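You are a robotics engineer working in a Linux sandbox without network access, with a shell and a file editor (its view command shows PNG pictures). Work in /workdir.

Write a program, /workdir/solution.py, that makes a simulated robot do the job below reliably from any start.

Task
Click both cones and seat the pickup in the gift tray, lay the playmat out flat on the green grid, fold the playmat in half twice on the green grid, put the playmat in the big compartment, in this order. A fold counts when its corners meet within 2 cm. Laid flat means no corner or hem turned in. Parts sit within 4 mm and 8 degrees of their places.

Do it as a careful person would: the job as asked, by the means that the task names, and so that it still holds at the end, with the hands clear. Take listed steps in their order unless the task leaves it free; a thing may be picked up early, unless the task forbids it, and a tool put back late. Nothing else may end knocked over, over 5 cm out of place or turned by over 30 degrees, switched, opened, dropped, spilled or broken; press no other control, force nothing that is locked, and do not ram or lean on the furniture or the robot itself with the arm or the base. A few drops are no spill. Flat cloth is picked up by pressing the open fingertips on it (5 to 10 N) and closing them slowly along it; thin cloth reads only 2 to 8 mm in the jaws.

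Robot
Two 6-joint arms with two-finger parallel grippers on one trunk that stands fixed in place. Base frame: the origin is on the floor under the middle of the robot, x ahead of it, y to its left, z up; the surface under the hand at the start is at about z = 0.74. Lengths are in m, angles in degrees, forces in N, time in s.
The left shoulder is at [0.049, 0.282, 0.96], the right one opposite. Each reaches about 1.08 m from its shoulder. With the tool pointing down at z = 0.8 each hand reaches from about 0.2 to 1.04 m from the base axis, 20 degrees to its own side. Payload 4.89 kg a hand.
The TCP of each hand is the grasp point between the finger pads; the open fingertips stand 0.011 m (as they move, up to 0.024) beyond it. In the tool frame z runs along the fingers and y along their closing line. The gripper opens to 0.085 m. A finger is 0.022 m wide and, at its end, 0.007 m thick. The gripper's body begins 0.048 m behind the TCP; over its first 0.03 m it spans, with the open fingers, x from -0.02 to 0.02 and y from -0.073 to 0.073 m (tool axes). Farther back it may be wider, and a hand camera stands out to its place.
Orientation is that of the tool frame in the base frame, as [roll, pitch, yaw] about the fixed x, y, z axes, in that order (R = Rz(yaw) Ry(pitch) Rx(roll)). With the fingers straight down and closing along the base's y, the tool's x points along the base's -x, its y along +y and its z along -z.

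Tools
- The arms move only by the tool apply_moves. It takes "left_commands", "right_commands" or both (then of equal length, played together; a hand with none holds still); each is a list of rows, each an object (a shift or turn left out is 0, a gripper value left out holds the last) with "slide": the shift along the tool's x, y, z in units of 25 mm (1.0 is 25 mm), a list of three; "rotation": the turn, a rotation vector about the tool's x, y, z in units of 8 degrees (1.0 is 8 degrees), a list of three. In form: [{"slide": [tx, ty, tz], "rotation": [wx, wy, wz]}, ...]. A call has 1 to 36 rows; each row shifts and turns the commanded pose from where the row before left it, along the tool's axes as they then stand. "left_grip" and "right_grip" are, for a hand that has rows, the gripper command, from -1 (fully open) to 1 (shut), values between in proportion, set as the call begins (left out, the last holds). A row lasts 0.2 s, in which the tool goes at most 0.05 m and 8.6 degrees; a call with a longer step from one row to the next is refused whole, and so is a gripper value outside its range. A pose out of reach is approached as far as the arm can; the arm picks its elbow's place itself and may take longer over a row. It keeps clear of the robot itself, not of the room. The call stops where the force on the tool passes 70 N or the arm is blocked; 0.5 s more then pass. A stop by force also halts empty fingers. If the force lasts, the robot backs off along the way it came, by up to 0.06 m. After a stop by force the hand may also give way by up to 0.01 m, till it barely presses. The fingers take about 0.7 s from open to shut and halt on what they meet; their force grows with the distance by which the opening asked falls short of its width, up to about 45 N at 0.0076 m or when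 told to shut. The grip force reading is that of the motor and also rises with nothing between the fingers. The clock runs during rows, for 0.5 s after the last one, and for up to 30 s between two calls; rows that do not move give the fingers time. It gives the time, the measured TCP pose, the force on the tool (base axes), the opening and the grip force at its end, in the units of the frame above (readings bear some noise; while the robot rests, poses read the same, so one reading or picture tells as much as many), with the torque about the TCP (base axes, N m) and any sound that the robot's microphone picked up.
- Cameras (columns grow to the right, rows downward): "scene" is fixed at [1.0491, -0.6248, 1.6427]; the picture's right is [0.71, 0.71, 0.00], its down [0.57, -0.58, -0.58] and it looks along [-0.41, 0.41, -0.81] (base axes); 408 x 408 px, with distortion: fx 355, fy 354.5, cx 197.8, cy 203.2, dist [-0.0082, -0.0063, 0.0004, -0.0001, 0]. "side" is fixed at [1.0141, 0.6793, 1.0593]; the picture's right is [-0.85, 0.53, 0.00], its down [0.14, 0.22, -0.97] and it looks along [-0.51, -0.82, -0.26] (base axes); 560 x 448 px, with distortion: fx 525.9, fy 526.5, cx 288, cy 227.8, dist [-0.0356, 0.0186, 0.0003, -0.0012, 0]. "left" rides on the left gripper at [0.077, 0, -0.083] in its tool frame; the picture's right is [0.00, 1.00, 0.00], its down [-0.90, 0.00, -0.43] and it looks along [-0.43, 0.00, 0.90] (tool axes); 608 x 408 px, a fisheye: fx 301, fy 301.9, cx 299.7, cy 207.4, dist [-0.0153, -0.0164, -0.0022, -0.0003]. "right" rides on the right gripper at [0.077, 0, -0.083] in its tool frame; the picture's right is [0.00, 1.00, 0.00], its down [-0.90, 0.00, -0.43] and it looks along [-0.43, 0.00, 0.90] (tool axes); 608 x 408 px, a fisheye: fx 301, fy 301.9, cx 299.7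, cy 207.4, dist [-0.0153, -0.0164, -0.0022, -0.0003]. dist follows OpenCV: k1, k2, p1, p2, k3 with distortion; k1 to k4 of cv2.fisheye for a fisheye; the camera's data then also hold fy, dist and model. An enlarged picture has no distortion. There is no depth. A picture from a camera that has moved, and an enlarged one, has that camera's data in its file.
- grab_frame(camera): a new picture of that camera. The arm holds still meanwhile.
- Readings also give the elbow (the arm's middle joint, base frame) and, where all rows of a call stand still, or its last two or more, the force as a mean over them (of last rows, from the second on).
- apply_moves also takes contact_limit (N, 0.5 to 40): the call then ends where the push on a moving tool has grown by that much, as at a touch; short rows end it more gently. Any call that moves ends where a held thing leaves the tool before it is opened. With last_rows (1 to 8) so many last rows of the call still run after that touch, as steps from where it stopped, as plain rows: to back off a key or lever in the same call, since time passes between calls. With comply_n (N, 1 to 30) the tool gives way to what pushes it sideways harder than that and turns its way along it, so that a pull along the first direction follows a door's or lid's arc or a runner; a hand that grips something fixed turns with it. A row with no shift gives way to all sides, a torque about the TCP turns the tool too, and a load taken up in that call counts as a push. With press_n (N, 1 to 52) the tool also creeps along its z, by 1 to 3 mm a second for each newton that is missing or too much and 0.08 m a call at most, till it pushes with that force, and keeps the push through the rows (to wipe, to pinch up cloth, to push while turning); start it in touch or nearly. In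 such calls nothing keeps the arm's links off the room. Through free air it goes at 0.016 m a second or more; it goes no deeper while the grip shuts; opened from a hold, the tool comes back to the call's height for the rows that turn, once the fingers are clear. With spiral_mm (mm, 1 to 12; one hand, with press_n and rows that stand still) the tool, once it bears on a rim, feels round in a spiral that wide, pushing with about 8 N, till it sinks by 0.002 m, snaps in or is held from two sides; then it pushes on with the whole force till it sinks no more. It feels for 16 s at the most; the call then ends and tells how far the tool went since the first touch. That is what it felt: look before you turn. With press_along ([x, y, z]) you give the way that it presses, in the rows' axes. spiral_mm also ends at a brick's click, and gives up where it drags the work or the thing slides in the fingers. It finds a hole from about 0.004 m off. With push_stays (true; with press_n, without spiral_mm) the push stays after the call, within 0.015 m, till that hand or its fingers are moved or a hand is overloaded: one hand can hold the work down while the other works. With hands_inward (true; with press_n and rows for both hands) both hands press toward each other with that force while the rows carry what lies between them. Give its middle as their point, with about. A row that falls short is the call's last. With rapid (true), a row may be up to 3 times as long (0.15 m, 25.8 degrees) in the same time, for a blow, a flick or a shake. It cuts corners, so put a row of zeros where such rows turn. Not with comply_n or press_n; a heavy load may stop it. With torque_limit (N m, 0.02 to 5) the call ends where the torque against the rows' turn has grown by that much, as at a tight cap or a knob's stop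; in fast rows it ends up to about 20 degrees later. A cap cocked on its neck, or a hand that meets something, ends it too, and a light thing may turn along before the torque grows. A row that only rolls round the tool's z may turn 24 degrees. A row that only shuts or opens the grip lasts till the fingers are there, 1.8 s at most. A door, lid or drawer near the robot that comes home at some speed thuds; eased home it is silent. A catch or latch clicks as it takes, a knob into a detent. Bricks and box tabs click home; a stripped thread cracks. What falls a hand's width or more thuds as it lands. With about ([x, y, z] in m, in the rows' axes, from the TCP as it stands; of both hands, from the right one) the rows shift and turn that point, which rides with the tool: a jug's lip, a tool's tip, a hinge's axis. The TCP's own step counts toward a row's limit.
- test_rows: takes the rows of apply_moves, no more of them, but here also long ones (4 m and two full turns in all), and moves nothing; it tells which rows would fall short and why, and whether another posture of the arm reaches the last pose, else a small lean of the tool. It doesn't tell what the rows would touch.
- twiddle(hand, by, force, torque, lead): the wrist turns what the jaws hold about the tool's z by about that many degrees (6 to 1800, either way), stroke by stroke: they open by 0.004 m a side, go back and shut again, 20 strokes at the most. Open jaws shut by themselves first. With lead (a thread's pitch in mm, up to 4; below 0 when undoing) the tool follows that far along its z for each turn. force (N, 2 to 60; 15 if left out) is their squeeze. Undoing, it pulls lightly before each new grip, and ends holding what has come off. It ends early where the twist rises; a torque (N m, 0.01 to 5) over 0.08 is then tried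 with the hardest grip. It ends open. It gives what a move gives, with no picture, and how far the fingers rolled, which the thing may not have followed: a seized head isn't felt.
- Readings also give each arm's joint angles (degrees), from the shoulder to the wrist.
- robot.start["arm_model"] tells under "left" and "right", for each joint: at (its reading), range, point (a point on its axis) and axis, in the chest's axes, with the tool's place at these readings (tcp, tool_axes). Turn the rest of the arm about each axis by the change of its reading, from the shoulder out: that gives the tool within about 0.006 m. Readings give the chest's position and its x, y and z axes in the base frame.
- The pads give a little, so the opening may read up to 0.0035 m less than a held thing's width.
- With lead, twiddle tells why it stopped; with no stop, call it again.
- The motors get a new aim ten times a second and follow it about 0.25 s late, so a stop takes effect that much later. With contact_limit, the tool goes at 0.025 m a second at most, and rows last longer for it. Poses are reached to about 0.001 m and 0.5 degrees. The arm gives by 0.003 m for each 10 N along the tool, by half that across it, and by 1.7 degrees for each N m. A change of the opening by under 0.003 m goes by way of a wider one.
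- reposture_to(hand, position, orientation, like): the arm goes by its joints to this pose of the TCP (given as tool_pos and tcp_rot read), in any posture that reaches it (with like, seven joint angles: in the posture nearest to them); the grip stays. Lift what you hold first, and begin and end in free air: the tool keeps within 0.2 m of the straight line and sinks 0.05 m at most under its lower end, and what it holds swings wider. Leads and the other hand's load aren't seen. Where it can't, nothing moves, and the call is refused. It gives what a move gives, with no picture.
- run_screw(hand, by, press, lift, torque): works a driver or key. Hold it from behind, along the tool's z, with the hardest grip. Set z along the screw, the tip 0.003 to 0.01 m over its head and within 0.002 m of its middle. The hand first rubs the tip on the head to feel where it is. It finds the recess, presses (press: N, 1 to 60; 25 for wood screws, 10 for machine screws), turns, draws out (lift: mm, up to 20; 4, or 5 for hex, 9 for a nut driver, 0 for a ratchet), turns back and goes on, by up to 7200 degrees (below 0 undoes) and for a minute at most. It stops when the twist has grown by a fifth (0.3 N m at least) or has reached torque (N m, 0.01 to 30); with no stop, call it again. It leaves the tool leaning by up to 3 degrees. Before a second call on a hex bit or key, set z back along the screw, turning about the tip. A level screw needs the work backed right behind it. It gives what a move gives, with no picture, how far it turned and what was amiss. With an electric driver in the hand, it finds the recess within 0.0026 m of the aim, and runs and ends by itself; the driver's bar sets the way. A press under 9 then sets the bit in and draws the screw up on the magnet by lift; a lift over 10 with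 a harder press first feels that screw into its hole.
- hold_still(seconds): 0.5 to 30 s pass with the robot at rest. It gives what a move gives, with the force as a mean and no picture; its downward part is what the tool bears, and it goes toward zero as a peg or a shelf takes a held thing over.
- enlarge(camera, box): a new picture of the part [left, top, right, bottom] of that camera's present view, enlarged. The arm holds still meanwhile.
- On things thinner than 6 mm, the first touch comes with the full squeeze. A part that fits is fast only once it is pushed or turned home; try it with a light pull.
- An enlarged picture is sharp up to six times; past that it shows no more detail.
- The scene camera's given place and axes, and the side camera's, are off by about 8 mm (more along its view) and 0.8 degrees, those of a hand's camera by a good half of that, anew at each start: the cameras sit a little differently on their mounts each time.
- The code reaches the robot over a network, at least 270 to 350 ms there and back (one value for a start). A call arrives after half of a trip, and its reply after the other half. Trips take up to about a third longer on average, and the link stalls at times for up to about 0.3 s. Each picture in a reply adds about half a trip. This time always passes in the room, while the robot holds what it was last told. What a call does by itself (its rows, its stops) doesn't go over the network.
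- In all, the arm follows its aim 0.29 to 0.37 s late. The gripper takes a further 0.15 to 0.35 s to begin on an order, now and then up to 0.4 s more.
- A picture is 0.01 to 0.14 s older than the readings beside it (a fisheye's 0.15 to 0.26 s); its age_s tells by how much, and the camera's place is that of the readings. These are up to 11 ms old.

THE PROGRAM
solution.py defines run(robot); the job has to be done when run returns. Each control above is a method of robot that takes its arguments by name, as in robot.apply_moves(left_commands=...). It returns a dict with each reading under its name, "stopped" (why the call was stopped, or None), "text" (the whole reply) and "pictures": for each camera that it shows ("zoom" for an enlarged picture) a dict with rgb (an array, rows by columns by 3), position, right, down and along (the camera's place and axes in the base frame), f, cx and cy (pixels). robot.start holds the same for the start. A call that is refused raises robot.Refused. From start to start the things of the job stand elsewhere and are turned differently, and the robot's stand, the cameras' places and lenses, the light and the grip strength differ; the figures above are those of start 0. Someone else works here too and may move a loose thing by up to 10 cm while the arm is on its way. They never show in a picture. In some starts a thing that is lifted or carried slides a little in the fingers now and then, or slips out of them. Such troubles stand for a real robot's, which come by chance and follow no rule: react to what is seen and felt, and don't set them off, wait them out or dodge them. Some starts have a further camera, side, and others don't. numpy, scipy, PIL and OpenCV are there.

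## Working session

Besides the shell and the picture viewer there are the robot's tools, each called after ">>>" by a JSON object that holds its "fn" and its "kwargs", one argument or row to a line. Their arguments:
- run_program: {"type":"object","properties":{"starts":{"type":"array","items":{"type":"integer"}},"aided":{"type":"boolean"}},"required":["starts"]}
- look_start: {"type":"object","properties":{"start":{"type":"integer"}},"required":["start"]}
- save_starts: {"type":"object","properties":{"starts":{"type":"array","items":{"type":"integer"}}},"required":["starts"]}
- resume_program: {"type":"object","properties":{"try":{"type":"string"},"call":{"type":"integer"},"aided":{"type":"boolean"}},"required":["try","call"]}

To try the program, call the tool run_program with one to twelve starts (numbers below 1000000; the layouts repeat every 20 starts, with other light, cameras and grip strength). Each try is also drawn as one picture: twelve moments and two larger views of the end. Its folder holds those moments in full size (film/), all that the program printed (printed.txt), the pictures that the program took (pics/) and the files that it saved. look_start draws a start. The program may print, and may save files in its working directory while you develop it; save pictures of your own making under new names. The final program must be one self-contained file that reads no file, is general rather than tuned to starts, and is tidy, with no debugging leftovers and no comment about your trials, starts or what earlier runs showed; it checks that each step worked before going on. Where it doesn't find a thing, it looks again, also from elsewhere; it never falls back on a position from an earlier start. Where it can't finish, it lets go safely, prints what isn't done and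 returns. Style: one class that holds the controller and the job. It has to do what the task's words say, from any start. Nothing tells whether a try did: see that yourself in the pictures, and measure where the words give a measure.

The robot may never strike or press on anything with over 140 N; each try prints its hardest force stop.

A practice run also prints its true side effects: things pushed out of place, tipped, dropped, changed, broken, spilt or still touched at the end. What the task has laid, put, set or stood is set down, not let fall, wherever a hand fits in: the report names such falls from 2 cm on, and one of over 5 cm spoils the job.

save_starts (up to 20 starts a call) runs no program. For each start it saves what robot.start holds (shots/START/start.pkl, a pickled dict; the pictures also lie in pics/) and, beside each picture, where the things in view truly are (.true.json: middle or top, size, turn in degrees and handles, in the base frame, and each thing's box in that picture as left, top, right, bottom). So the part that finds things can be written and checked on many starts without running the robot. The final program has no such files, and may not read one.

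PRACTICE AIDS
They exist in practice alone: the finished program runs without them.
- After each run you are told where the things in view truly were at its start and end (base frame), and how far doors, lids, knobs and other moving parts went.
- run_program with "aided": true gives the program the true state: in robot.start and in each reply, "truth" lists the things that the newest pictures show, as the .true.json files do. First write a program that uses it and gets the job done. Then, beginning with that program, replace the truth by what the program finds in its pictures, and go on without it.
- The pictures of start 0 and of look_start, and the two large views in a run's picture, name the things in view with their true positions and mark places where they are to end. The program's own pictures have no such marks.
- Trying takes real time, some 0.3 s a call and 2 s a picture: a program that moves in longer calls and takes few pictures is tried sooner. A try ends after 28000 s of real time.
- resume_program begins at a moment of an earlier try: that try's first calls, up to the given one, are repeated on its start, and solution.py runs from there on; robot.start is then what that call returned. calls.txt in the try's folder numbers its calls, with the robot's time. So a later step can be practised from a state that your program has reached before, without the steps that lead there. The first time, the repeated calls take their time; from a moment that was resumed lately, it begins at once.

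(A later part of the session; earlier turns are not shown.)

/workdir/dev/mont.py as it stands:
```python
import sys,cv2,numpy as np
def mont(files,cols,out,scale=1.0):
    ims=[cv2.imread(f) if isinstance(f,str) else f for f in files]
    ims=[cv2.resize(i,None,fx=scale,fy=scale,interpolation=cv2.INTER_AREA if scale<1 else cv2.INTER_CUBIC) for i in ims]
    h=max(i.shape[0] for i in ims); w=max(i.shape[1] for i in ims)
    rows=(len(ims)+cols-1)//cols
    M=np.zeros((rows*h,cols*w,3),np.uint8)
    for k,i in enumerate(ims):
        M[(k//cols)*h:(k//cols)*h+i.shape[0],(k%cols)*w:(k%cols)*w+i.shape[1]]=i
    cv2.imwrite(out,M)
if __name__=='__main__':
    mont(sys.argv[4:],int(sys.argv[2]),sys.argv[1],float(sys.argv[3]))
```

View /workdir/view/scenes.png

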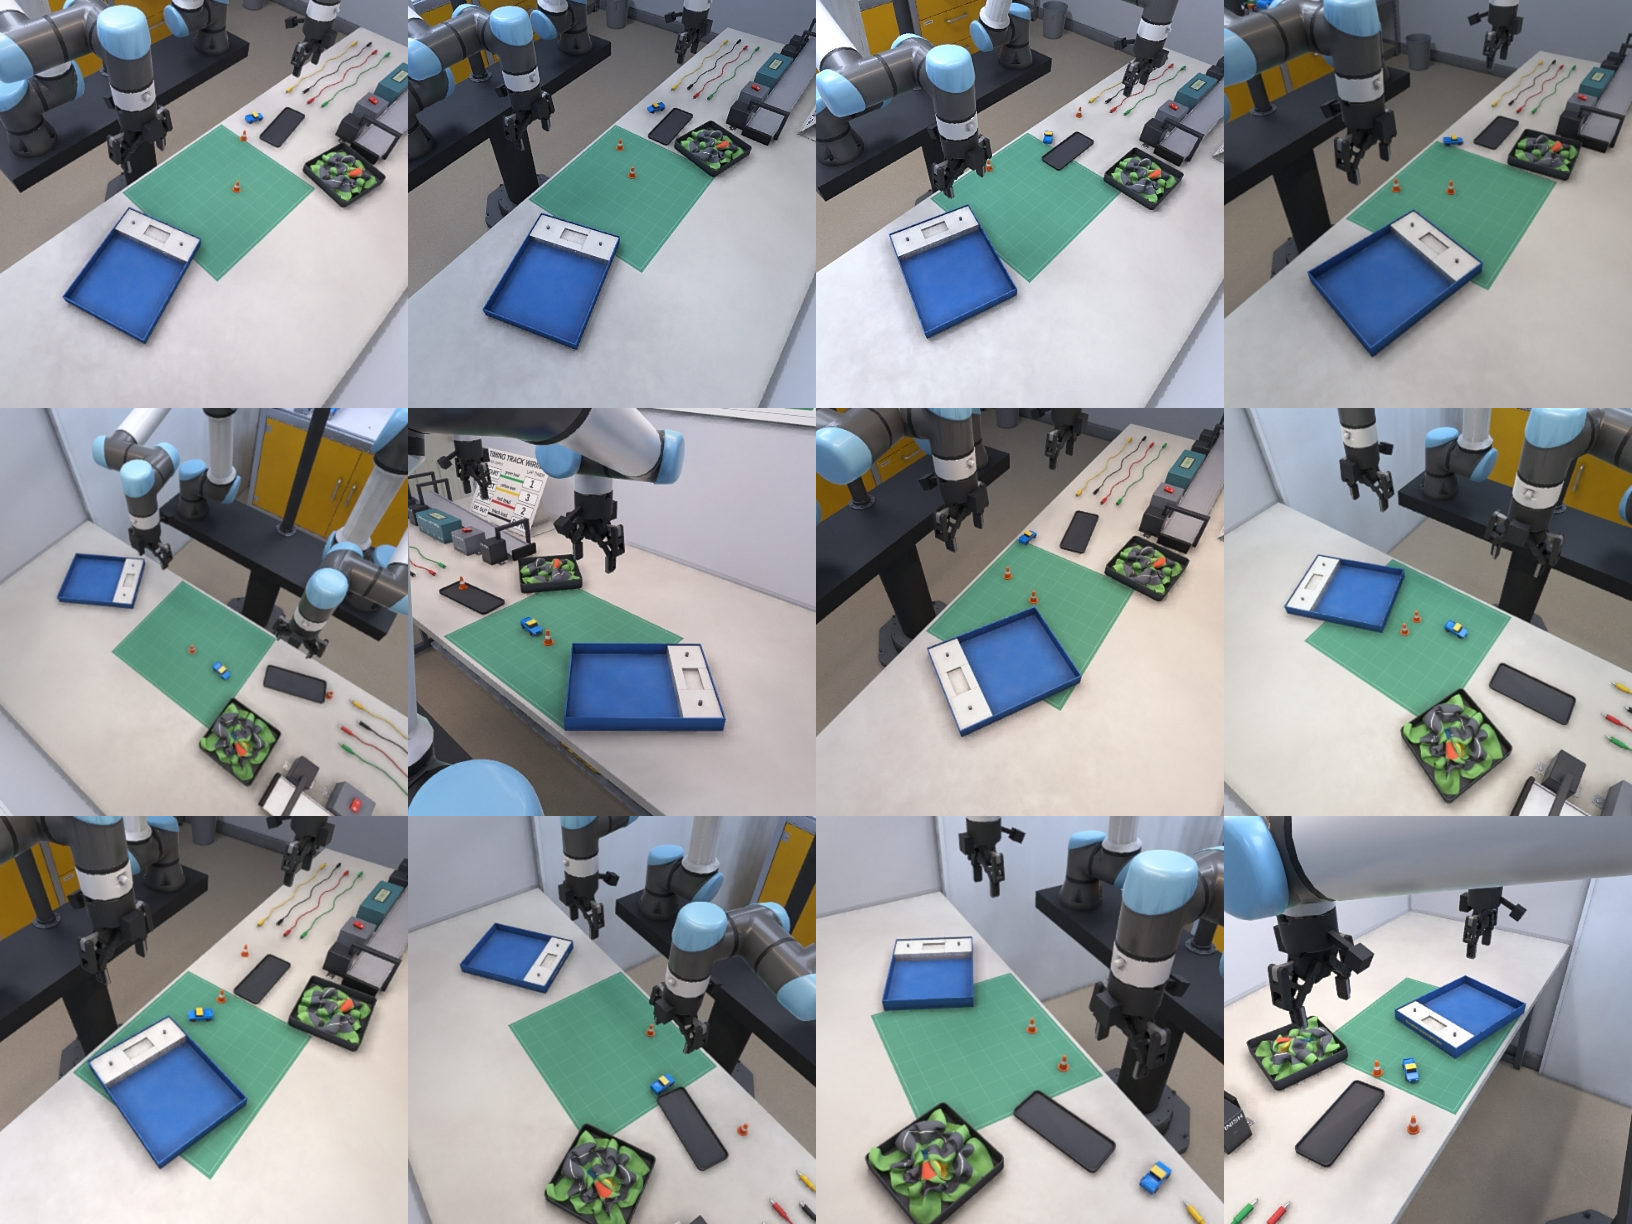

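```bash
cd /workdir; python3 dev/mont.py view/scenes.png 4 1 $(for i in $(seq 12 19); do echo shots/$i/pics/000_scene.png; done); python3 - <<'E'
import json,glob
for s in range(20):
    for f in sorted(glob.glob(f'shots/{s}/pics/*left.true.json')):
        for t in json.load(open(f))['things']:
            if t['name']=='playmat': print(s,t['own_corners'])
E
```

```text
0 [[0.79, 0.345, 0.745], [0.774, 0.167, 0.746], [0.895, 0.133, 0.778], [0.919, 0.321, 0.745]]
1 [[0.8, 0.329, 0.745], [0.768, 0.154, 0.746], [0.886, 0.109, 0.778], [0.926, 0.294, 0.745]]
2 [[0.763, 0.311, 0.745], [0.776, 0.133, 0.746], [0.902, 0.119, 0.778], [0.894, 0.308, 0.745]]
3 [[0.755, 0.424, 0.745], [0.788, 0.248, 0.746], [0.914, 0.249, 0.778], [0.885, 0.436, 0.745]]
4 [[0.709, 0.421, 0.745], [0.726, 0.243, 0.746], [0.852, 0.232, 0.778], [0.84, 0.421, 0.745]]
5 [[0.74, 0.403, 0.745], [0.651, 0.248, 0.746], [0.747, 0.166, 0.778], [0.846, 0.327, 0.745]]
6 [[0.796, 0.373, 0.745], [0.795, 0.194, 0.746], [0.919, 0.17, 0.778], [0.926, 0.36, 0.745]]
7 [[0.829, 0.255, 0.745], [0.784, 0.082, 0.746], [0.898, 0.028, 0.778], [0.952, 0.21, 0.745]]
8 [[0.737, 0.319, 0.745], [0.777, 0.144, 0.746], [0.903, 0.149, 0.778], [0.867, 0.335, 0.745]]
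9 [[0.674, 0.309, 0.745], [0.775, 0.162, 0.746], [0.89, 0.212, 0.778], [0.789, 0.372, 0.745]]
10 [[0.77, 0.347, 0.745], [0.837, 0.181, 0.746], [0.96, 0.206, 0.778], [0.895, 0.384, 0.745]]
11 [[0.885, 0.335, 0.745], [0.843, 0.161, 0.746], [0.957, 0.109, 0.778], [1.008, 0.292, 0.745]]
12 [[0.652, 0.422, 0.745], [0.64, 0.244, 0.746], [0.762, 0.212, 0.778], [0.781, 0.4, 0.745]]
13 [[0.692, 0.249, 0.745], [0.683, 0.07, 0.746], [0.805, 0.041, 0.778], [0.822, 0.229, 0.745]]
14 [[0.826, 0.402, 0.745], [0.878, 0.231, 0.746], [1.004, 0.245, 0.778], [0.954, 0.428, 0.745]]
15 [[0.702, 0.432, 0.745], [0.767, 0.266, 0.746], [0.891, 0.289, 0.778], [0.828, 0.468, 0.745]]
16 [[0.792, 0.355, 0.745], [0.861, 0.19, 0.746], [0.984, 0.216, 0.778], [0.918, 0.393, 0.745]]
17 [[0.76, 0.297, 0.745], [0.822, 0.129, 0.746], [0.946, 0.15, 0.778], [0.887, 0.33, 0.745]]
18 [[0.628, 0.262, 0.745], [0.687, 0.094, 0.746], [0.811, 0.113, 0.778], [0.755, 0.293, 0.745]]
19 [[0.864, 0.321, 0.745], [0.802, 0.153, 0.746], [0.91, 0.089, 0.778], [0.981, 0.264, 0.745]]
```

View /workdir/view/scenes.png

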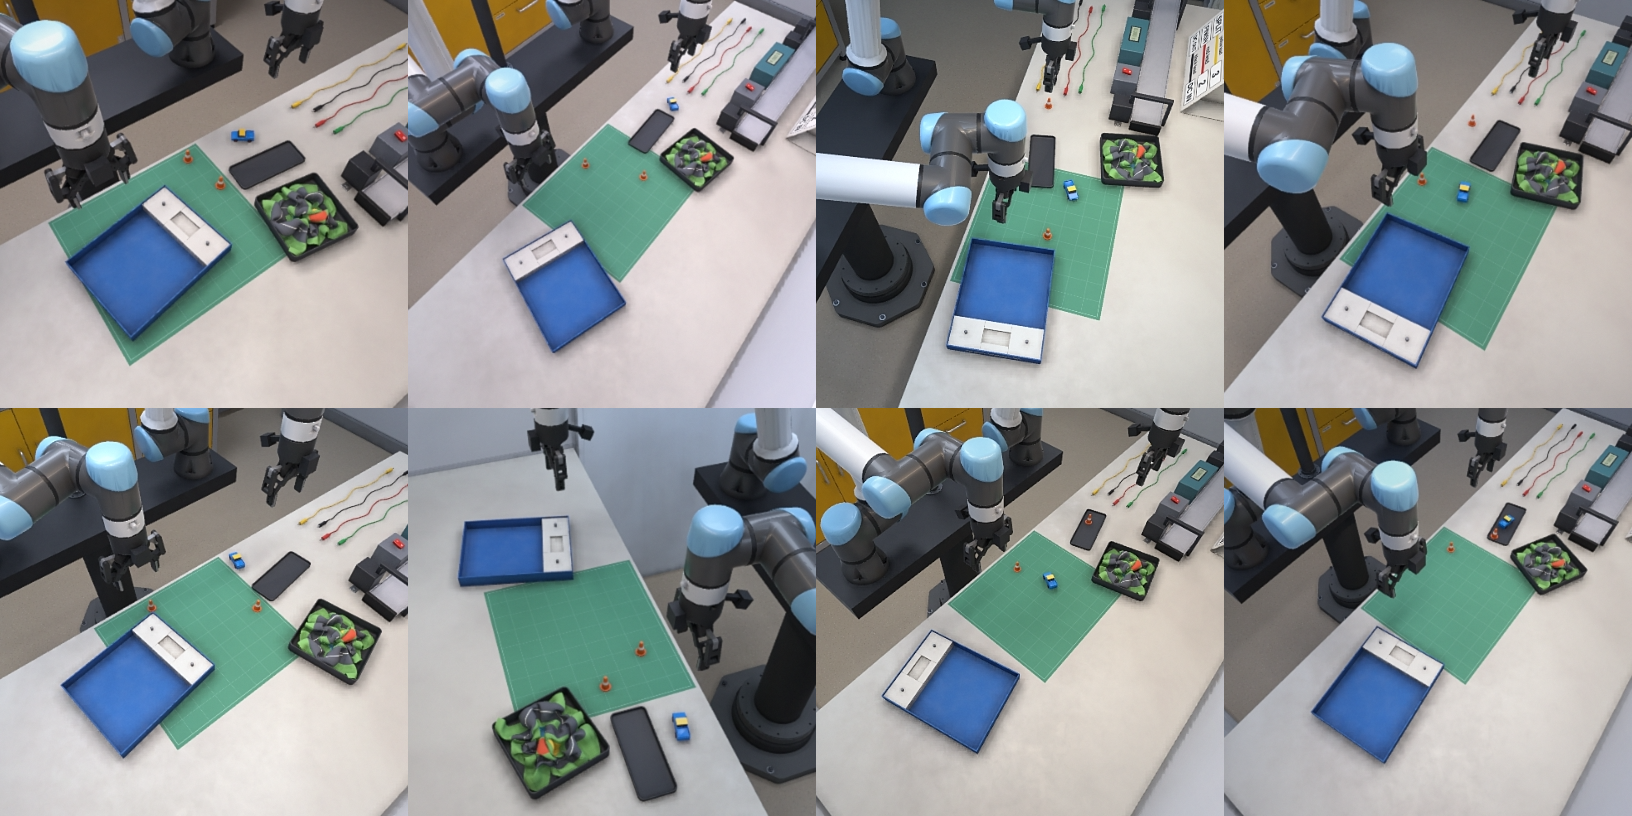

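```bash
cd /workdir; cat > dev/base.py <<'E'
import math, time, pickle
import cv2
import numpy as np
from scipy.spatial.transform import Rotation as Rot, Slerp

TABLE = 0.74


def down(yaw, lean=0.0):
    """Fingers down; yaw 0 has the closing line along base y and the camera on the robot's side."""
    return Rot.from_euler('z', yaw, degrees=True) * Rot.from_euler('y', 180 - lean, degrees=True)


class Base:
    def __init__(self, robot):
        self.robot = robot
        self.last = robot.start
        self.grip = {'left': -1.0, 'right': -1.0}
        self.n = 0

    def pos(self, h):
        return np.array(self.last[h + '_tool_pos'], float)

    def rot(self, h):
        return Rot.from_euler('xyz', self.last[h + '_tcp_rot'], degrees=True)

    def truth(self, name, rep=None):
        return [t for t in (rep or self.robot.start)['truth'] if t['name'] == name]

    def rows(self, h, path):
        p, r = self.pos(h), self.rot(h)
        out = []
        for q, s in path:
            out.append({'slide': (r.inv().apply(q - p) / 0.025).tolist(),
                        'rotation': ((r.inv() * s).as_rotvec(degrees=True) / 8).tolist()})
            p, r = q, s
        return out

    def move(self, left=None, right=None, step=0.04, turn=8.0, hold=0, grips=None, **kw):
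        """left/right: list of (pos, rot) waypoints, same count."""
        goals = {h: w for h, w in (('left', left), ('right', right)) if w is not None}
        cur = {h: (self.pos(h), self.rot(h)) for h in goals}
        paths = {h: [] for h in goals}
        for k in range(len(next(iter(goals.values())))):
            nxt = {h: (np.array(w[k][0], float) if w[k][0] is not None else cur[h][0], w[k][1] if w[k][1] is not None else cur[h][1]) for h, w in goals.items()}
            n = max(max(np.linalg.norm(nxt[h][0] - cur[h][0]) / step, math.degrees((cur[h][1].inv() * nxt[h][1]).magnitude()) / turn) for h in goals)
            n = max(1, math.ceil(n))
            for h in goals:
                dr = (cur[h][1].inv() * nxt[h][1]).as_rotvec()
                for i in range(1, n + 1):
                    paths[h].append((cur[h][0] + (nxt[h][0] - cur[h][0]) * i / n, cur[h][1] * Rot.from_rotvec(dr * i / n)))
            cur = nxt
        for h in goals:
            paths[h] += [paths[h][-1]] * hold
        n = len(next(iter(paths.values())))
        for a in range(0, n, 36):
            args = dict(kw)
            for h in goals:
                args[h + '_commands'] = self.rows(h, paths[h][a:a + 36])
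                if grips and h in grips:
                    args[h + '_grip'] = grips[h]
            self.last = self.robot.apply_moves(**args)
            if self.last['stopped']:
                print('stopped:', self.last['stopped'])
                break
        return self.last

    def go(self, h, p=None, r=None, grip=None, **kw):
        return self.move(**{h: [(p, r)]}, grips=None if grip is None else {h: grip}, **kw)

    def snap(self, cam, name, box=None):
        rep = self.robot.grab_frame(camera=cam) if box is None else self.robot.enlarge(camera=cam, box=box)
        pic = rep['pictures'][cam if box is None else 'zoom']
        cv2.imwrite(f'x_{name}.png', pic['rgb'][..., ::-1])
        pickle.dump(rep, open(f'x_{name}.pkl', 'wb'))
        return rep

    def say(self, tag, h):
        l = self.last
        print(tag, l['clock'], h, l[h + '_tool_pos'], l[h + '_tcp_rot'], 'F', l[h + '_force'], 'w', l[h + '_gripper_width'], 'gf', l[h + '_grip_force'], l['stopped'])
E
cat > dev/e1.py <<'E'
def run(robot):
    b = Base(robot)
    t0=time.time()
    mat = b.truth('playmat')[0]; tray = b.truth('gift tray')[0]; car=b.truth('mini pickup')[0]; cones=b.truth('traffic cone')
    c=np.array(mat['centre'])
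    a=math.radians(tray['yaw']); ins=np.array(tray['centre'])+np.array([math.sin(a),-math.cos(a),0])*0.115
    r=b.move(left=[(c+[-0.02,0,0.14],down(0))], right=[(ins+[-0.02,0,0.12],down(0))])
    print(r['text']); print(list(r), list(r['pictures']), time.time()-t0)
    r=b.snap('left','mat'); print(r['text'], time.time()-t0)
    r=b.snap('left','matz',[150,54,450,354]); print(r['text'], {k:(v if k!='rgb' else v.shape) for k,v in r['pictures']['zoom'].items()}, time.time()-t0)
    b.snap('right','ins')
    b.snap('right','insz',[150,104,450,304])
    b.go('left',np.array(car['centre'])+[-0.02,0,0.10])
    b.snap('left','car'); b.snap('left','carz',[220,127,380,287])
    b.go('left',np.array(cones[1]['centre'])+[-0.02,0,0.10])
    b.snap('left','cone'); b.snap('left','conez',[220,127,380,287])
    b.snap('side','sidez',[200,230,500,350])
    print(time.time()-t0)
E
cat dev/base.py dev/e1.py > solution.py
```

```text
(no output)
```

>>> {"fn": "run_program", "kwargs": {
  "starts": [0],
  "aided": true
}}

```text
start 0: the program ran to its end; ended at 12 s after 12 calls; force stops 0; side effects: none; picture: runs/002_start0/film.png
truly, at the start (base frame, m): gift tray middle [0.636, -0.456, 0.76], turned -161.0 degrees; mini pickup middle [0.458, 0.245, 0.753], turned -110.0 degrees; traffic cone middle [0.635, -0.048, 0.76], turned 138.0 degrees; traffic cone middle [0.498, 0.142, 0.76], turned -6.0 degrees; playmat middle [0.842, 0.239, 0.76], its own corners [[0.79, 0.345, 0.745], [0.774, 0.167, 0.746], [0.895, 0.133, 0.778], [0.919, 0.321, 0.745]], 29% lying open; green grid top [0.6, -0.09, 0.74], turned 90.0 degrees; big compartment top [0.648, -0.492, 0.744], turned -161.0 degrees; toy tray middle [0.559, 0.29, 0.746], turned -81.0 degrees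; mat tray middle [0.841, 0.243, 0.757], turned -101.0 degrees; red plug middle [0.545, 0.483, 0.746], turned 0.0 degrees; green plug middle [0.595, 0.508, 0.746], turned 0.0 degrees; yellow plug middle [0.445, 0.478, 0.746], turned 0.0 degrees; supply switch middle [0.74, 0.57, 0.815], turned to -12.0 degrees (shut -12.0, open 12.0); black plug middle [0.495, 0.525, 0.746], turned 0.0 degrees
truly, at the end (base frame, m): gift tray middle [0.636, -0.456, 0.76], turned -161.0 degrees; mini pickup middle [0.458, 0.245, 0.753], turned -110.0 degrees; traffic cone middle [0.635, -0.048, 0.76], turned 138.0 degrees; traffic cone middle [0.498, 0.142, 0.76], turned -6.0 degrees; playmat middle [0.842, 0.239, 0.76], its own corners [[0.79, 0.345, 0.745], [0.774, 0.167, 0.746], [0.895, 0.133, 0.778], [0.919, 0.321, 0.745]], 29% lying open; green grid top [0.6, -0.09, 0.74], turned 90.0 degrees; big compartment top [0.648, -0.492, 0.744], turned -161.0 degrees; toy tray middle [0.559, 0.29, 0.746], turned -81.0 degrees; yellow plug middle [0.445, 0.478, 0.746], turned 0.0 degrees; red plug middle [0.545, 0.483, 0.746], turned 0.0 degrees; mat tray middle [0.841, 0.243, 0.757], turned -101.0 degrees; black plug middle [0.495, 0.525, 0.746], turned 0.0 degrees; green plug middle [0.595, 0.508, 0.746], turned 0.0 degrees
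truly, parts that move: supply switch turns from -12 (shut) to 12 (open) degrees: -12 at the start, -12 to -12 on the way, -12 at the end
clock: 2.2
left_tool_pos: [0.8232, 0.2386, 0.8992]
left_tcp_rot: [180.0, -0.2, -180.0]
left_force: [0.5, -0.2, 0.4]
left_ft_torque: [0.02, -0.02, 0.01]
left_gripper_width: 0.0852
left_grip_force: 0.0
left_joint angles: [3.5, 44.9, 0.0, 62.8, 107.6, 90.0, 3.6]
left_elbow: [0.3593, 0.3964, 1.2623]
right_tool_pos: [0.5776, -0.3481, 0.8814]
right_tcp_rot: [180.0, 0.0, -180.0]
right_force: [-0.4, -0.3, -0.3]
right_ft_torque: [-0.03, -0.05, 0.02]
right_gripper_width: 0.085
right_grip_force: 0.1
right_joint angles: [-7.0, 14.0, 0.0, 115.5, 129.4, 90.0, -7.0]
right_elbow: [0.1629, -0.4236, 1.3717]
left joints allow a turn about the tool's z of: [170.0, -170.0]
right joints allow a turn about the tool's z of: [180.0, -160.0]
chest position: [0.0001, -0.0002, 0.9601]
chest axes: [[1.0, -0.0001, 0.0], [0.0001, 1.0, 0.0001], [0.0, -0.0001, 1.0]]
['stopped', 'text', 'clock', 'left_tool_pos', 'left_tcp_rot', 'left_force', 'left_ft_torque', 'left_gripper_width', 'left_grip_force', 'left_joint angles', 'left_elbow', 'right_tool_pos', 'right_tcp_rot', 'right_force', 'right_ft_torque', 'right_gripper_width', 'right_grip_force', 'right_joint angles', 'right_elbow', "left joints allow a turn about the tool's z of", "right joints allow a turn about the tool's z of", 'chest position', 'chest axes', 'truth', 'pictures'] [] 1.6589360237121582
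taken 3.6854639053344727
1.64 times; it has an f, cx and cy of its own {'position': array([0.7459, 0.2386, 0.9825]), 'right': array([-8.e-04,  1.e+00, -5.e-04]), 'down': array([9.024e-01, 9.000e-04, 4.307e-01]), 'along': array([ 4.307e-01, -1.000e-04, -9.024e-01]), 'f': 494.1, 'cx': 303.1, 'cy': 312.2, 'age_s': 0.196, 'rgb': (608, 608, 3)} 5.388321161270142
20.777482986450195
```

```bash
cd /workdir; ls runs/002_start0 runs/002_start0/pics; cat runs/002_start0/calls.txt; cd runs/002_start0; python3 ../../dev/mont.py ../../view/a.png 3 1 x_matz.png x_carz.png x_conez.png x_insz.png x_sidez.png x_ins.png
```

```text
runs/002_start0:
calls.txt
film
film.png
pics
printed.txt
solution.py
x_car.pkl
x_car.png
x_carz.pkl
x_carz.png
x_cone.pkl
x_cone.png
x_conez.pkl
x_conez.png
x_ins.pkl
x_ins.png
x_insz.pkl
x_insz.png
x_mat.pkl
x_mat.png
x_matz.pkl
x_matz.png
x_sidez.pkl
x_sidez.png

runs/002_start0/pics:
000_left.json
000_left.png
000_right.json
000_right.png
000_scene.json
000_scene.png
000_side.json
000_side.png
002_left.json
002_left.png
003_zoom.json
003_zoom.png
004_right.json
004_right.png
005_zoom.json
005_zoom.png
008_left.json
008_left.png
009_zoom.json
009_zoom.png
011_left.json
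011_left.png
012_zoom.json
012_zoom.png
013_zoom.json
013_zoom.png
1 2.2 s apply_moves
2 2.6 s grab_frame
3 3.1 s enlarge
4 3.7 s grab_frame
5 4.2 s enlarge
6 7.4 s apply_moves
7 7.8 s grab_frame
8 8.3 s enlarge
9 10.1 s apply_moves
10 10.4 s grab_frame
11 11.0 s enlarge
12 11.5 s enlarge
```

View /workdir/view/a.png

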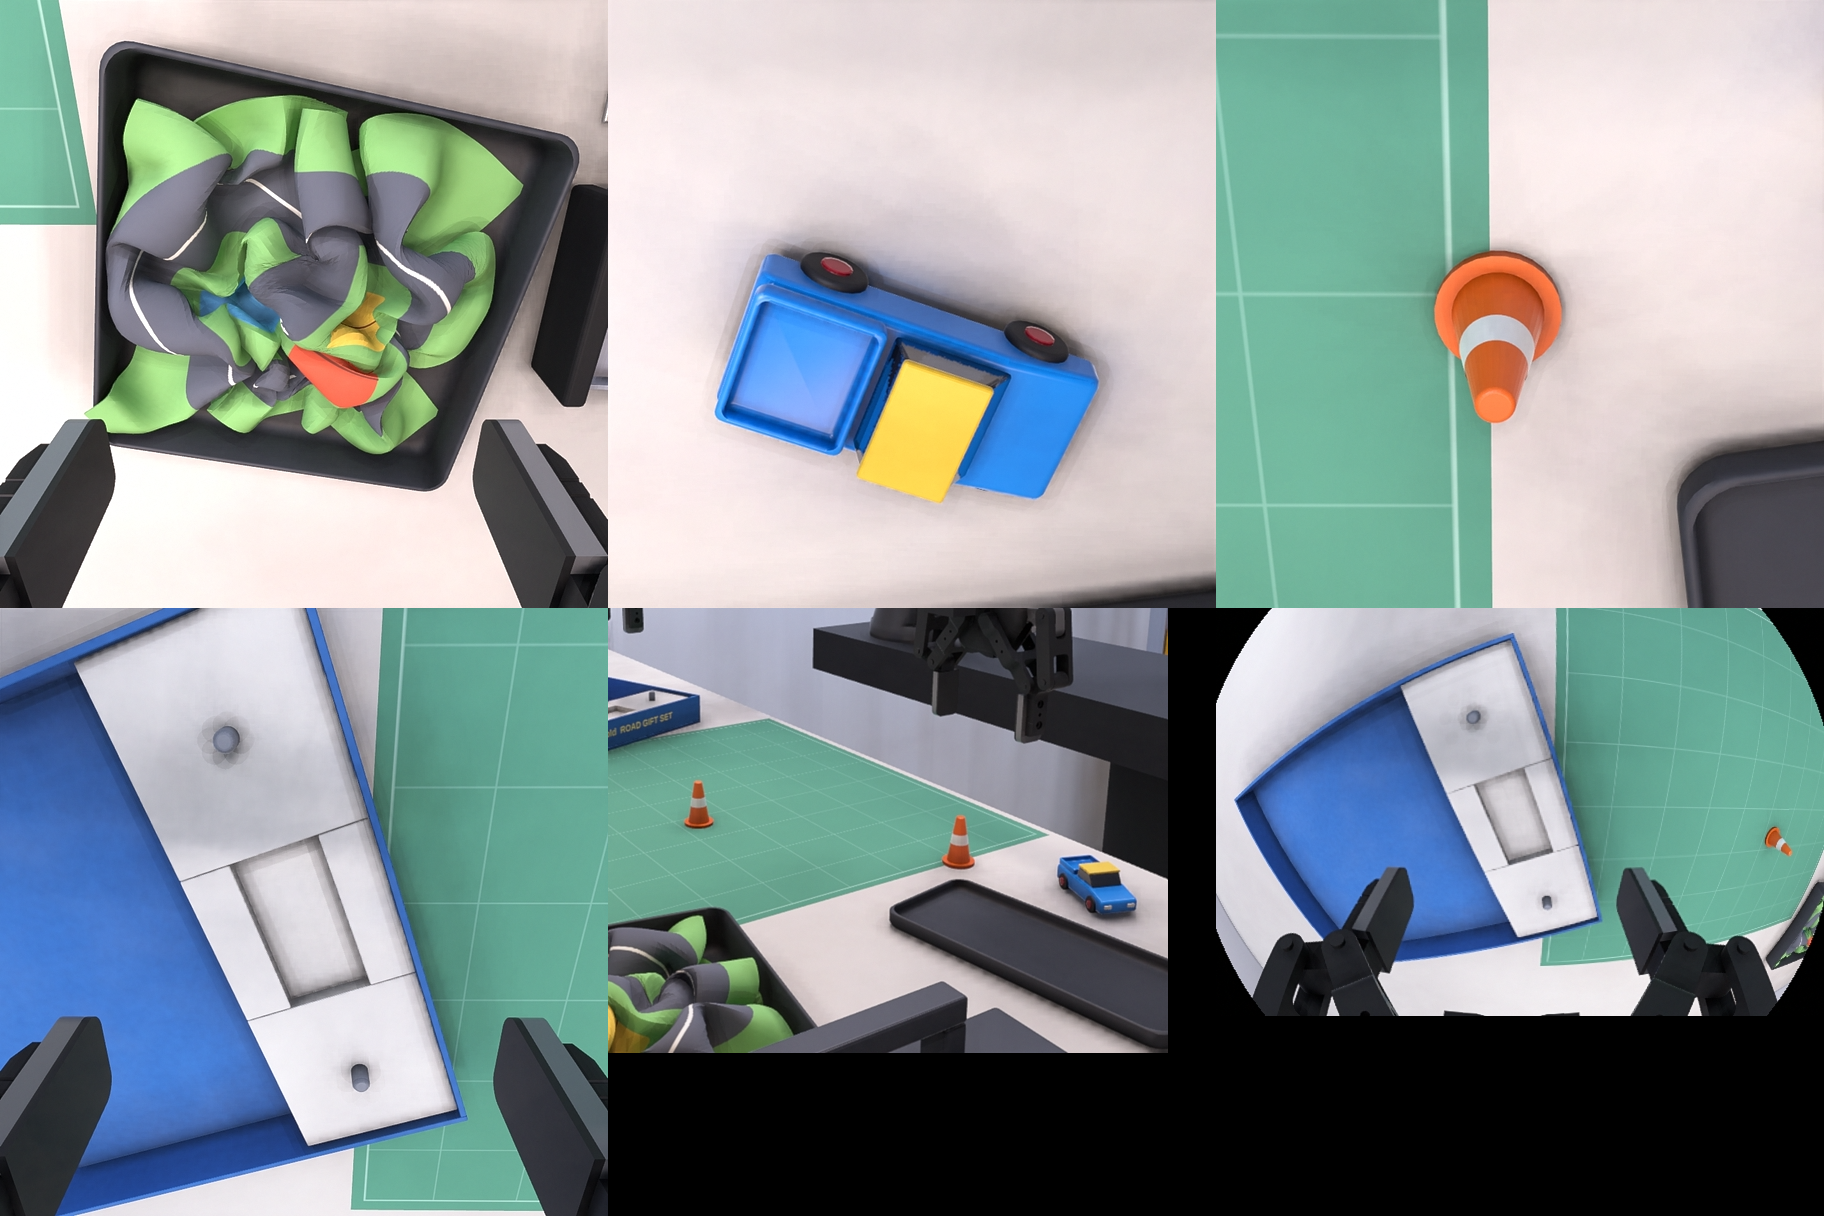

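```bash
cd /workdir; cat >> dev/base.py <<'E'

    def gval(self, w):
        return float(np.clip(1 - 2 * w / 0.085, -1, 1))

    def still(self, hands, n, grips=None, **kw):
        args = dict(kw)
        for h in hands:
            args[h + '_commands'] = [{}] * n
            if grips is not None:
                args[h + '_grip'] = grips
        self.last = self.robot.apply_moves(**args)
        return self.last

    def pinch(self, spots, opening=0.03, press=7, z=0.74, steps=4, verbose=True):
        """spots: hand -> (xy, rot)"""
        self.move(**{h: [(np.r_[p[:2], z + 0.08], r), (np.r_[p[:2], z + 0.032], r)] for h, (p, r) in spots.items()}, grips={h: self.gval(opening) for h in spots})
        for h, (p, r) in spots.items():
            self.go(h, np.r_[p[:2], z + 0.01], r, step=0.003, contact_limit=3)
            if verbose: self.say('touch', h)
        self.still(spots, 3, press_n=press)
        for h in spots:
            if verbose: self.say('press', h)
        for k in range(1, steps + 1):
            self.still(spots, 2, self.gval(opening * (1 - k / steps)), press_n=press)
            for h in spots:
                if verbose: self.say('close', h)

    def cloth(self, tag=''):
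        r = self.robot.grab_frame(camera='scene')
        for t in r['truth']:
            if t['name'] == 'playmat':
                print(tag, {k: v for k, v in t.items() if k not in ('name', 'box', 'corners')})
        return r
E
cat > dev/e2.py <<'E'
def run(robot):
    b = Base(robot)
    t0=time.time()
    mat = b.truth('playmat')[0]
    c=np.array(mat['centre']); A=np.array(mat['own_corners'][0])
    d=(c-A)[:2]; d/=np.linalg.norm(d)
    yaw=math.degrees(math.atan2(d[1],d[0]))
    p=A[:2]+0.022*d
    print(robot.test_rows(right_commands=b.rows('right',[(np.array([0.774,0.167,0.77]),down(0))]))['text'])
    b.go('left',np.r_[p,0.86],down(yaw),grip=b.gval(0.03))
    b.pinch({'left':(p,down(yaw))},z=0.743)
    b.snap('left','pinch',[200,200,400,400])
    print(time.time()-t0)
    b.go('left',np.r_[p,0.9],step=0.02); b.say('up','left'); b.cloth()
    b.go('left',np.r_[p,1.25],step=0.03); b.say('up','left'); b.cloth()
    print(time.time()-t0)
    b.go('left',[0.7,0.05,1.25],down(0),step=0.03); b.say('up','left'); b.cloth()
    b.snap('side','hang'); b.snap('scene','hangs'); b.snap('right','hangr')
    print(time.time()-t0)
E
cat dev/base.py dev/e2.py > solution.py
```

```text
(no output)
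```

>>> {"fn": "run_program", "kwargs": {
  "starts": [0],
  "aided": true
}}

```text
start 0: the program ran to its end; ended at 27 s after 19 calls; force stops 0; side effects: none; picture: runs/003_start0/film.png
truly, at the start (base frame, m): gift tray middle [0.636, -0.456, 0.76], turned -161.0 degrees; mini pickup middle [0.458, 0.245, 0.753], turned -110.0 degrees; traffic cone middle [0.635, -0.048, 0.76], turned 138.0 degrees; traffic cone middle [0.498, 0.142, 0.76], turned -6.0 degrees; playmat middle [0.842, 0.239, 0.76], its own corners [[0.79, 0.345, 0.745], [0.774, 0.167, 0.746], [0.895, 0.133, 0.778], [0.919, 0.321, 0.745]], 29% lying open; green grid top [0.6, -0.09, 0.74], turned 90.0 degrees; big compartment top [0.648, -0.492, 0.744], turned -161.0 degrees; toy tray middle [0.559, 0.29, 0.746], turned -81.0 degrees; mat tray middle [0.841, 0.243, 0.757], turned -101.0 degrees; red plug middle [0.545, 0.483, 0.746], turned 0.0 degrees; green plug middle [0.595, 0.508, 0.746], turned 0.0 degrees; yellow plug middle [0.445, 0.478, 0.746], turned 0.0 degrees; supply switch middle [0.74, 0.57, 0.815], turned to -12.0 degrees (shut -12.0, open 12.0); black plug middle [0.495, 0.525, 0.746], turned 0.0 degrees
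truly, at the end (base frame, m): gift tray middle [0.636, -0.456, 0.76], turned -161.0 degrees; mini pickup middle [0.458, 0.245, 0.753], turned -110.0 degrees; traffic cone middle [0.635, -0.048, 0.76], turned 138.0 degrees; traffic cone middle [0.498, 0.142, 0.76], turned -6.0 degrees; playmat middle [0.842, 0.239, 0.76], its own corners [[0.789, 0.345, 0.745], [0.773, 0.167, 0.746], [0.897, 0.132, 0.779], [0.918, 0.321, 0.745]], 29% lying open; green grid top [0.6, -0.09, 0.74], turned 90.0 degrees; big compartment top [0.648, -0.492, 0.744], turned -161.0 degrees
truly, parts that move: supply switch turns from -12 (shut) to 12 (open) degrees: -12 at the start, -12 to -12 on the way, -12 at the end
every row is in reach
stopped: stopped in row 2 (left hand): the force on the tool changed by as much as was asked; the commanded pose now lies on the row's line, as far along as the tool got
touch 5.7 left [0.8082, 0.3319, 0.7941] [177.3, -0.2, 116.2] F [-0.5, 0.0, 3.7] w 0.0308 gf 0.5 stopped in row 2 (left hand): the force on the tool changed by as much as was asked; the commanded pose now lies on the row's line, as far along as the tool got
press 7.2 left [0.809, 0.3325, 0.7932] [177.2, -0.2, 116.3] F [-0.5, 0.6, 4.3] w 0.0309 gf 1.3 None
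close 9.7 left [0.8097, 0.3329, 0.7954] [177.2, 0.0, 116.3] F [1.5, 0.6, 7.2] w 0.0241 gf 1.6 None
close 11.4 left [0.8092, 0.3327, 0.7975] [177.0, -0.2, 116.2] F [0.4, -0.5, 9.2] w 0.0156 gf 1.1 None
close 13.2 left [0.8086, 0.3324, 0.7985] [177.2, -0.2, 116.2] F [-0.6, 0.9, 7.5] w 0.0075 gf 0.0 None
close 15.2 left [0.809, 0.3329, 0.7986] [177.1, -0.1, 116.2] F [1.4, -0.1, 6.8] w 0.0002 gf 34.7 None
22.339191198349
stopped: stopped in row 3 (left hand): the held thing left the tool; the commanded pose is now the measured one
up 17.1 left [0.8076, 0.332, 0.8076] [177.4, 0.0, 116.2] F [-0.5, 0.3, 0.0] w 0.0002 gf 32.0 stopped in row 3 (left hand): the held thing left the tool; the commanded pose is now the measured one
 {'centre': [0.842, 0.239, 0.76], 'top_z': 0.789, 'own_corners': [[0.789, 0.345, 0.745], [0.773, 0.167, 0.746], [0.897, 0.132, 0.779], [0.918, 0.321, 0.745]], 'lies_open': 0.29}
up 21.6 left [0.8007, 0.323, 1.2503] [177.0, 0.2, 116.2] F [-0.6, 0.6, -0.9] w 0.0002 gf 33.0 None
 {'centre': [0.842, 0.239, 0.76], 'top_z': 0.789, 'own_corners': [[0.789, 0.345, 0.745], [0.773, 0.167, 0.746], [0.897, 0.132, 0.779], [0.918, 0.321, 0.745]], 'lies_open': 0.29}
31.757218599319458
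up 25.0 left [0.6999, 0.0586, 1.2475] [-180.0, 0.1, 178.2] F [0.3, 0.3, 0.1] w 0.0002 gf 32.7 None
 {'centre': [0.842, 0.239, 0.76], 'top_z': 0.789, 'own_corners': [[0.789, 0.345, 0.745], [0.773, 0.167, 0.746], [0.897, 0.132, 0.779], [0.918, 0.321, 0.745]], 'lies_open': 0.29}
41.090882778167725
```

```bash
cd /workdir; python3 - <<'E'
s=open('dev/base.py').read()
s=s.replace("""        self.n = 0
""","""        self.n = 0
        self.cmd = {h: (self.pos(h), self.rot(h)) for h in ('left', 'right')}
""")
s=s.replace("""        p, r = self.pos(h), self.rot(h)
        out = []""","""        p, r = self.cmd[h]
        out = []""")
s=s.replace("cur = {h: (self.pos(h), self.rot(h)) for h in goals}","cur = {h: self.cmd[h] for h in goals}")
s=s.replace("""            self.last = self.robot.apply_moves(**args)
            if self.last['stopped']:
""","""            self.last = self.robot.apply_moves(**args)
            for h in goals:
                self.cmd[h] = paths[h][a:a + 36][-1]
                if self.last['stopped'] or 'press_n' in kw:
                    self.cmd[h] = (self.pos(h), self.rot(h))
            if self.last['stopped']:
""")
s=s.replace("""        self.last = self.robot.apply_moves(**args)
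        return self.last

    def pinch""","""        self.last = self.robot.apply_moves(**args)
        if 'press_n' in kw:
            for h in hands:
                self.cmd[h] = (self.pos(h), self.rot(h))
        return self.last

    def pinch""")
s=s.replace("grips={h: self.gval(opening) for h in spots})","grips={h: self.gval(opening) for h in spots}, hold=2)")
open('dev/base.py','w').write(s)
s=open('dev/e2.py').read()
s=s.replace("    b.pinch(","""    print('want',p,yaw)
    for i in range(4):
        b.say('settle','left'); b.still(['left'],1)
    b.pinch(""").replace("p=A[:2]+0.022*d","p=A[:2]+0.025*d")
open('dev/e2.py','w').write(s)
E
cat dev/base.py dev/e2.py > solution.py
```

```text
(no output)
```

>>> {"fn": "run_program", "kwargs": {
  "starts": [0],
  "aided": true
}}

```text
start 0: the program ran to its end; ended at 37 s after 23 calls; force stops 0; side effects: none; picture: runs/004_start0/film.png
truly, at the start (base frame, m): gift tray middle [0.636, -0.456, 0.76], turned -161.0 degrees; mini pickup middle [0.458, 0.245, 0.753], turned -110.0 degrees; traffic cone middle [0.635, -0.048, 0.76], turned 138.0 degrees; traffic cone middle [0.498, 0.142, 0.76], turned -6.0 degrees; playmat middle [0.842, 0.239, 0.76], its own corners [[0.79, 0.345, 0.745], [0.774, 0.167, 0.746], [0.895, 0.133, 0.778], [0.919, 0.321, 0.745]], 29% lying open; green grid top [0.6, -0.09, 0.74], turned 90.0 degrees; big compartment top [0.648, -0.492, 0.744], turned -161.0 degrees; toy tray middle [0.559, 0.29, 0.746], turned -81.0 degrees; mat tray middle [0.841, 0.243, 0.757], turned -101.0 degrees; red plug middle [0.545, 0.483, 0.746], turned 0.0 degrees; green plug middle [0.595, 0.508, 0.746], turned 0.0 degrees; yellow plug middle [0.445, 0.478, 0.746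], turned 0.0 degrees; supply switch middle [0.74, 0.57, 0.815], turned to -12.0 degrees (shut -12.0, open 12.0); black plug middle [0.495, 0.525, 0.746], turned 0.0 degrees
truly, at the end (base frame, m): gift tray middle [0.636, -0.456, 0.76], turned -161.0 degrees; mini pickup middle [0.458, 0.245, 0.753], turned -110.0 degrees; traffic cone middle [0.635, -0.048, 0.76], turned 138.0 degrees; traffic cone middle [0.498, 0.142, 0.76], turned -6.0 degrees; playmat middle [0.841, 0.24, 0.76], its own corners [[0.79, 0.346, 0.745], [0.773, 0.167, 0.746], [0.896, 0.133, 0.779], [0.919, 0.321, 0.745]], 29% lying open; green grid top [0.6, -0.09, 0.74], turned 90.0 degrees; big compartment top [0.648, -0.492, 0.744], turned -161.0 degrees
truly, parts that move: supply switch turns from -12 (shut) to 12 (open) degrees: -12 at the start, -12 to -12 on the way, -12 at the end
every row is in reach
want [0.80101062 0.32255526] -63.86899945506144
settle 2.8 left [0.8022, 0.3224, 0.8594] [180.0, 0.0, 115.9] F [0.6, 0.0, 0.5] w 0.0304 gf 0.0 None
settle 3.9 left [0.8019, 0.3225, 0.8593] [179.8, 0.0, 115.9] F [0.5, -0.1, -0.1] w 0.0304 gf 0.1 None
settle 5.1 left [0.8019, 0.3225, 0.8593] [179.8, 0.0, 115.9] F [0.5, 0.0, -0.8] w 0.0304 gf 0.1 None
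settle 6.3 left [0.8019, 0.3225, 0.8593] [179.8, 0.0, 115.9] F [0.0, -0.1, -0.3] w 0.0304 gf 0.1 None
stopped: stopped in row 4 (left hand): the force on the tool changed by as much as was asked; the commanded pose now lies on the row's line, as far along as the tool got
touch 11.0 left [0.8019, 0.3219, 0.7724] [179.7, 0.0, 115.9] F [0.0, 0.2, 1.2] w 0.0304 gf 0.6 stopped in row 4 (left hand): the force on the tool changed by as much as was asked; the commanded pose now lies on the row's line, as far along as the tool got
press 12.6 left [0.8018, 0.3216, 0.7691] [179.7, 0.0, 115.9] F [-0.4, 0.5, 4.0] w 0.0304 gf 0.0 None
close 14.3 left [0.8027, 0.3221, 0.7699] [179.5, 0.2, 116.0] F [0.9, 1.0, 7.9] w 0.0214 gf 2.1 None
close 16.1 left [0.8034, 0.3219, 0.7703] [179.7, 0.0, 116.1] F [2.0, 2.1, 7.5] w 0.0137 gf 1.9 None
close 17.8 left [0.8033, 0.322, 0.7703] [179.7, 0.1, 116.1] F [0.8, 2.3, 9.6] w 0.0075 gf 2.5 None
close 24.0 left [0.8028, 0.3215, 0.7702] [179.6, 0.2, 116.1] F [-1.4, 0.7, 5.9] w 0.0001 gf 13.4 None
60.66177272796631
up 26.9 left [0.8002, 0.3223, 0.8957] [179.7, 0.1, 116.1] F [0.8, 0.0, 0.8] w 0.0001 gf 13.5 None
 {'centre': [0.841, 0.24, 0.76], 'top_z': 0.79, 'own_corners': [[0.79, 0.346, 0.745], [0.773, 0.167, 0.746], [0.896, 0.133, 0.779], [0.919, 0.321, 0.745]], 'lies_open': 0.29}
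up 30.9 left [0.8007, 0.3253, 1.2354] [179.6, 0.1, 116.1] F [-1.2, 0.3, -0.8] w 0.0001 gf 13.2 None
 {'centre': [0.841, 0.24, 0.76], 'top_z': 0.79, 'own_corners': [[0.79, 0.346, 0.745], [0.773, 0.167, 0.746], [0.896, 0.133, 0.779], [0.919, 0.321, 0.745]], 'lies_open': 0.29}
70.7597451210022
up 34.4 left [0.7017, 0.0498, 1.2321] [179.8, 0.0, -179.9] F [0.1, -0.3, -0.5] w 0.0001 gf 12.8 None
 {'centre': [0.841, 0.24, 0.76], 'top_z': 0.79, 'own_corners': [[0.79, 0.346, 0.745], [0.773, 0.167, 0.746], [0.896, 0.133, 0.779], [0.919, 0.321, 0.745]], 'lies_open': 0.29}
77.83929014205933
```

```bash
cd /workdir; ls runs/004_start0/film; cd runs/004_start0; python3 ../../dev/mont.py ../../view/a.png 2 1 x_pinch.png film/$(ls film | sed -n 6p)
```

```text
00_0s.png
01_5s.png
02_11s.png
03_11s.png
04_16s.png
05_24s.png
06_27s.png
07_31s.png
08_35s.png
09_35s.png
10_36s.png
11_37s.png
```

View /workdir/view/a.png

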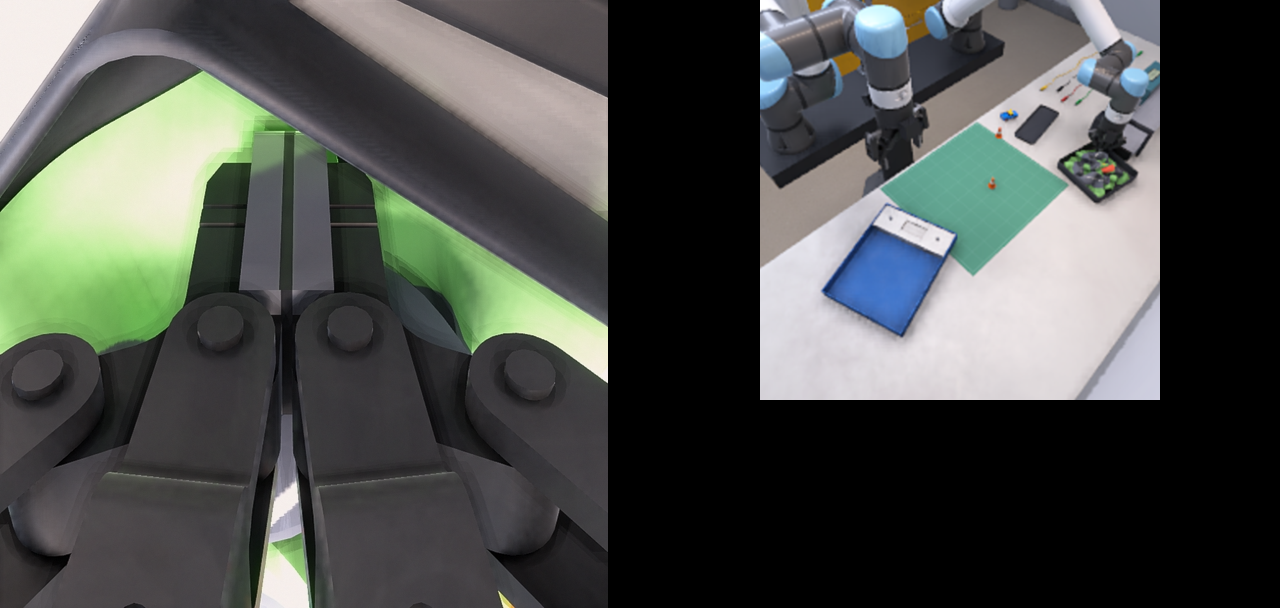

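```bash
cd /workdir; cat > dev/e2.py <<'E'
def run(robot):
    b = Base(robot)
    t0=time.time()
    mat = b.truth('playmat')[0]
    c=np.array(mat['centre']); A=np.array(mat['own_corners'][0]); B=np.array(mat['own_corners'][1])
    yaw=-11
    p=((A+B)/2)[:2]+np.array([0.005,0])
    b.go('left',np.r_[p,0.86],down(yaw),grip=b.gval(0.06))
    b.snap('left','pre',[150,100,450,400])
    b.go('left',np.r_[p,0.79],hold=1); b.say('down','left')
    b.go('left',np.r_[p,0.771],step=0.005,hold=1,contact_limit=6); b.say('down','left')
    b.still(['left'],5,1.0); b.say('shut','left')
    b.snap('left','pinch',[150,100,450,400])
    print(time.time()-t0)
    b.go('left',np.r_[p,0.9],step=0.02); b.say('up','left'); b.cloth()
    b.go('left',np.r_[p-[0.05,0],1.15],step=0.03); b.say('up','left'); b.cloth()
    print(time.time()-t0)
    b.go('left',[0.8,-0.1,1.12],down(0),step=0.03,hold=2); b.say('up','left'); b.cloth()
    b.snap('side','hang'); b.snap('scene','hangs'); b.snap('right','hangr')
    print(time.time()-t0)
E
cat dev/base.py dev/e2.py > solution.py
```

```text
(no output)
```

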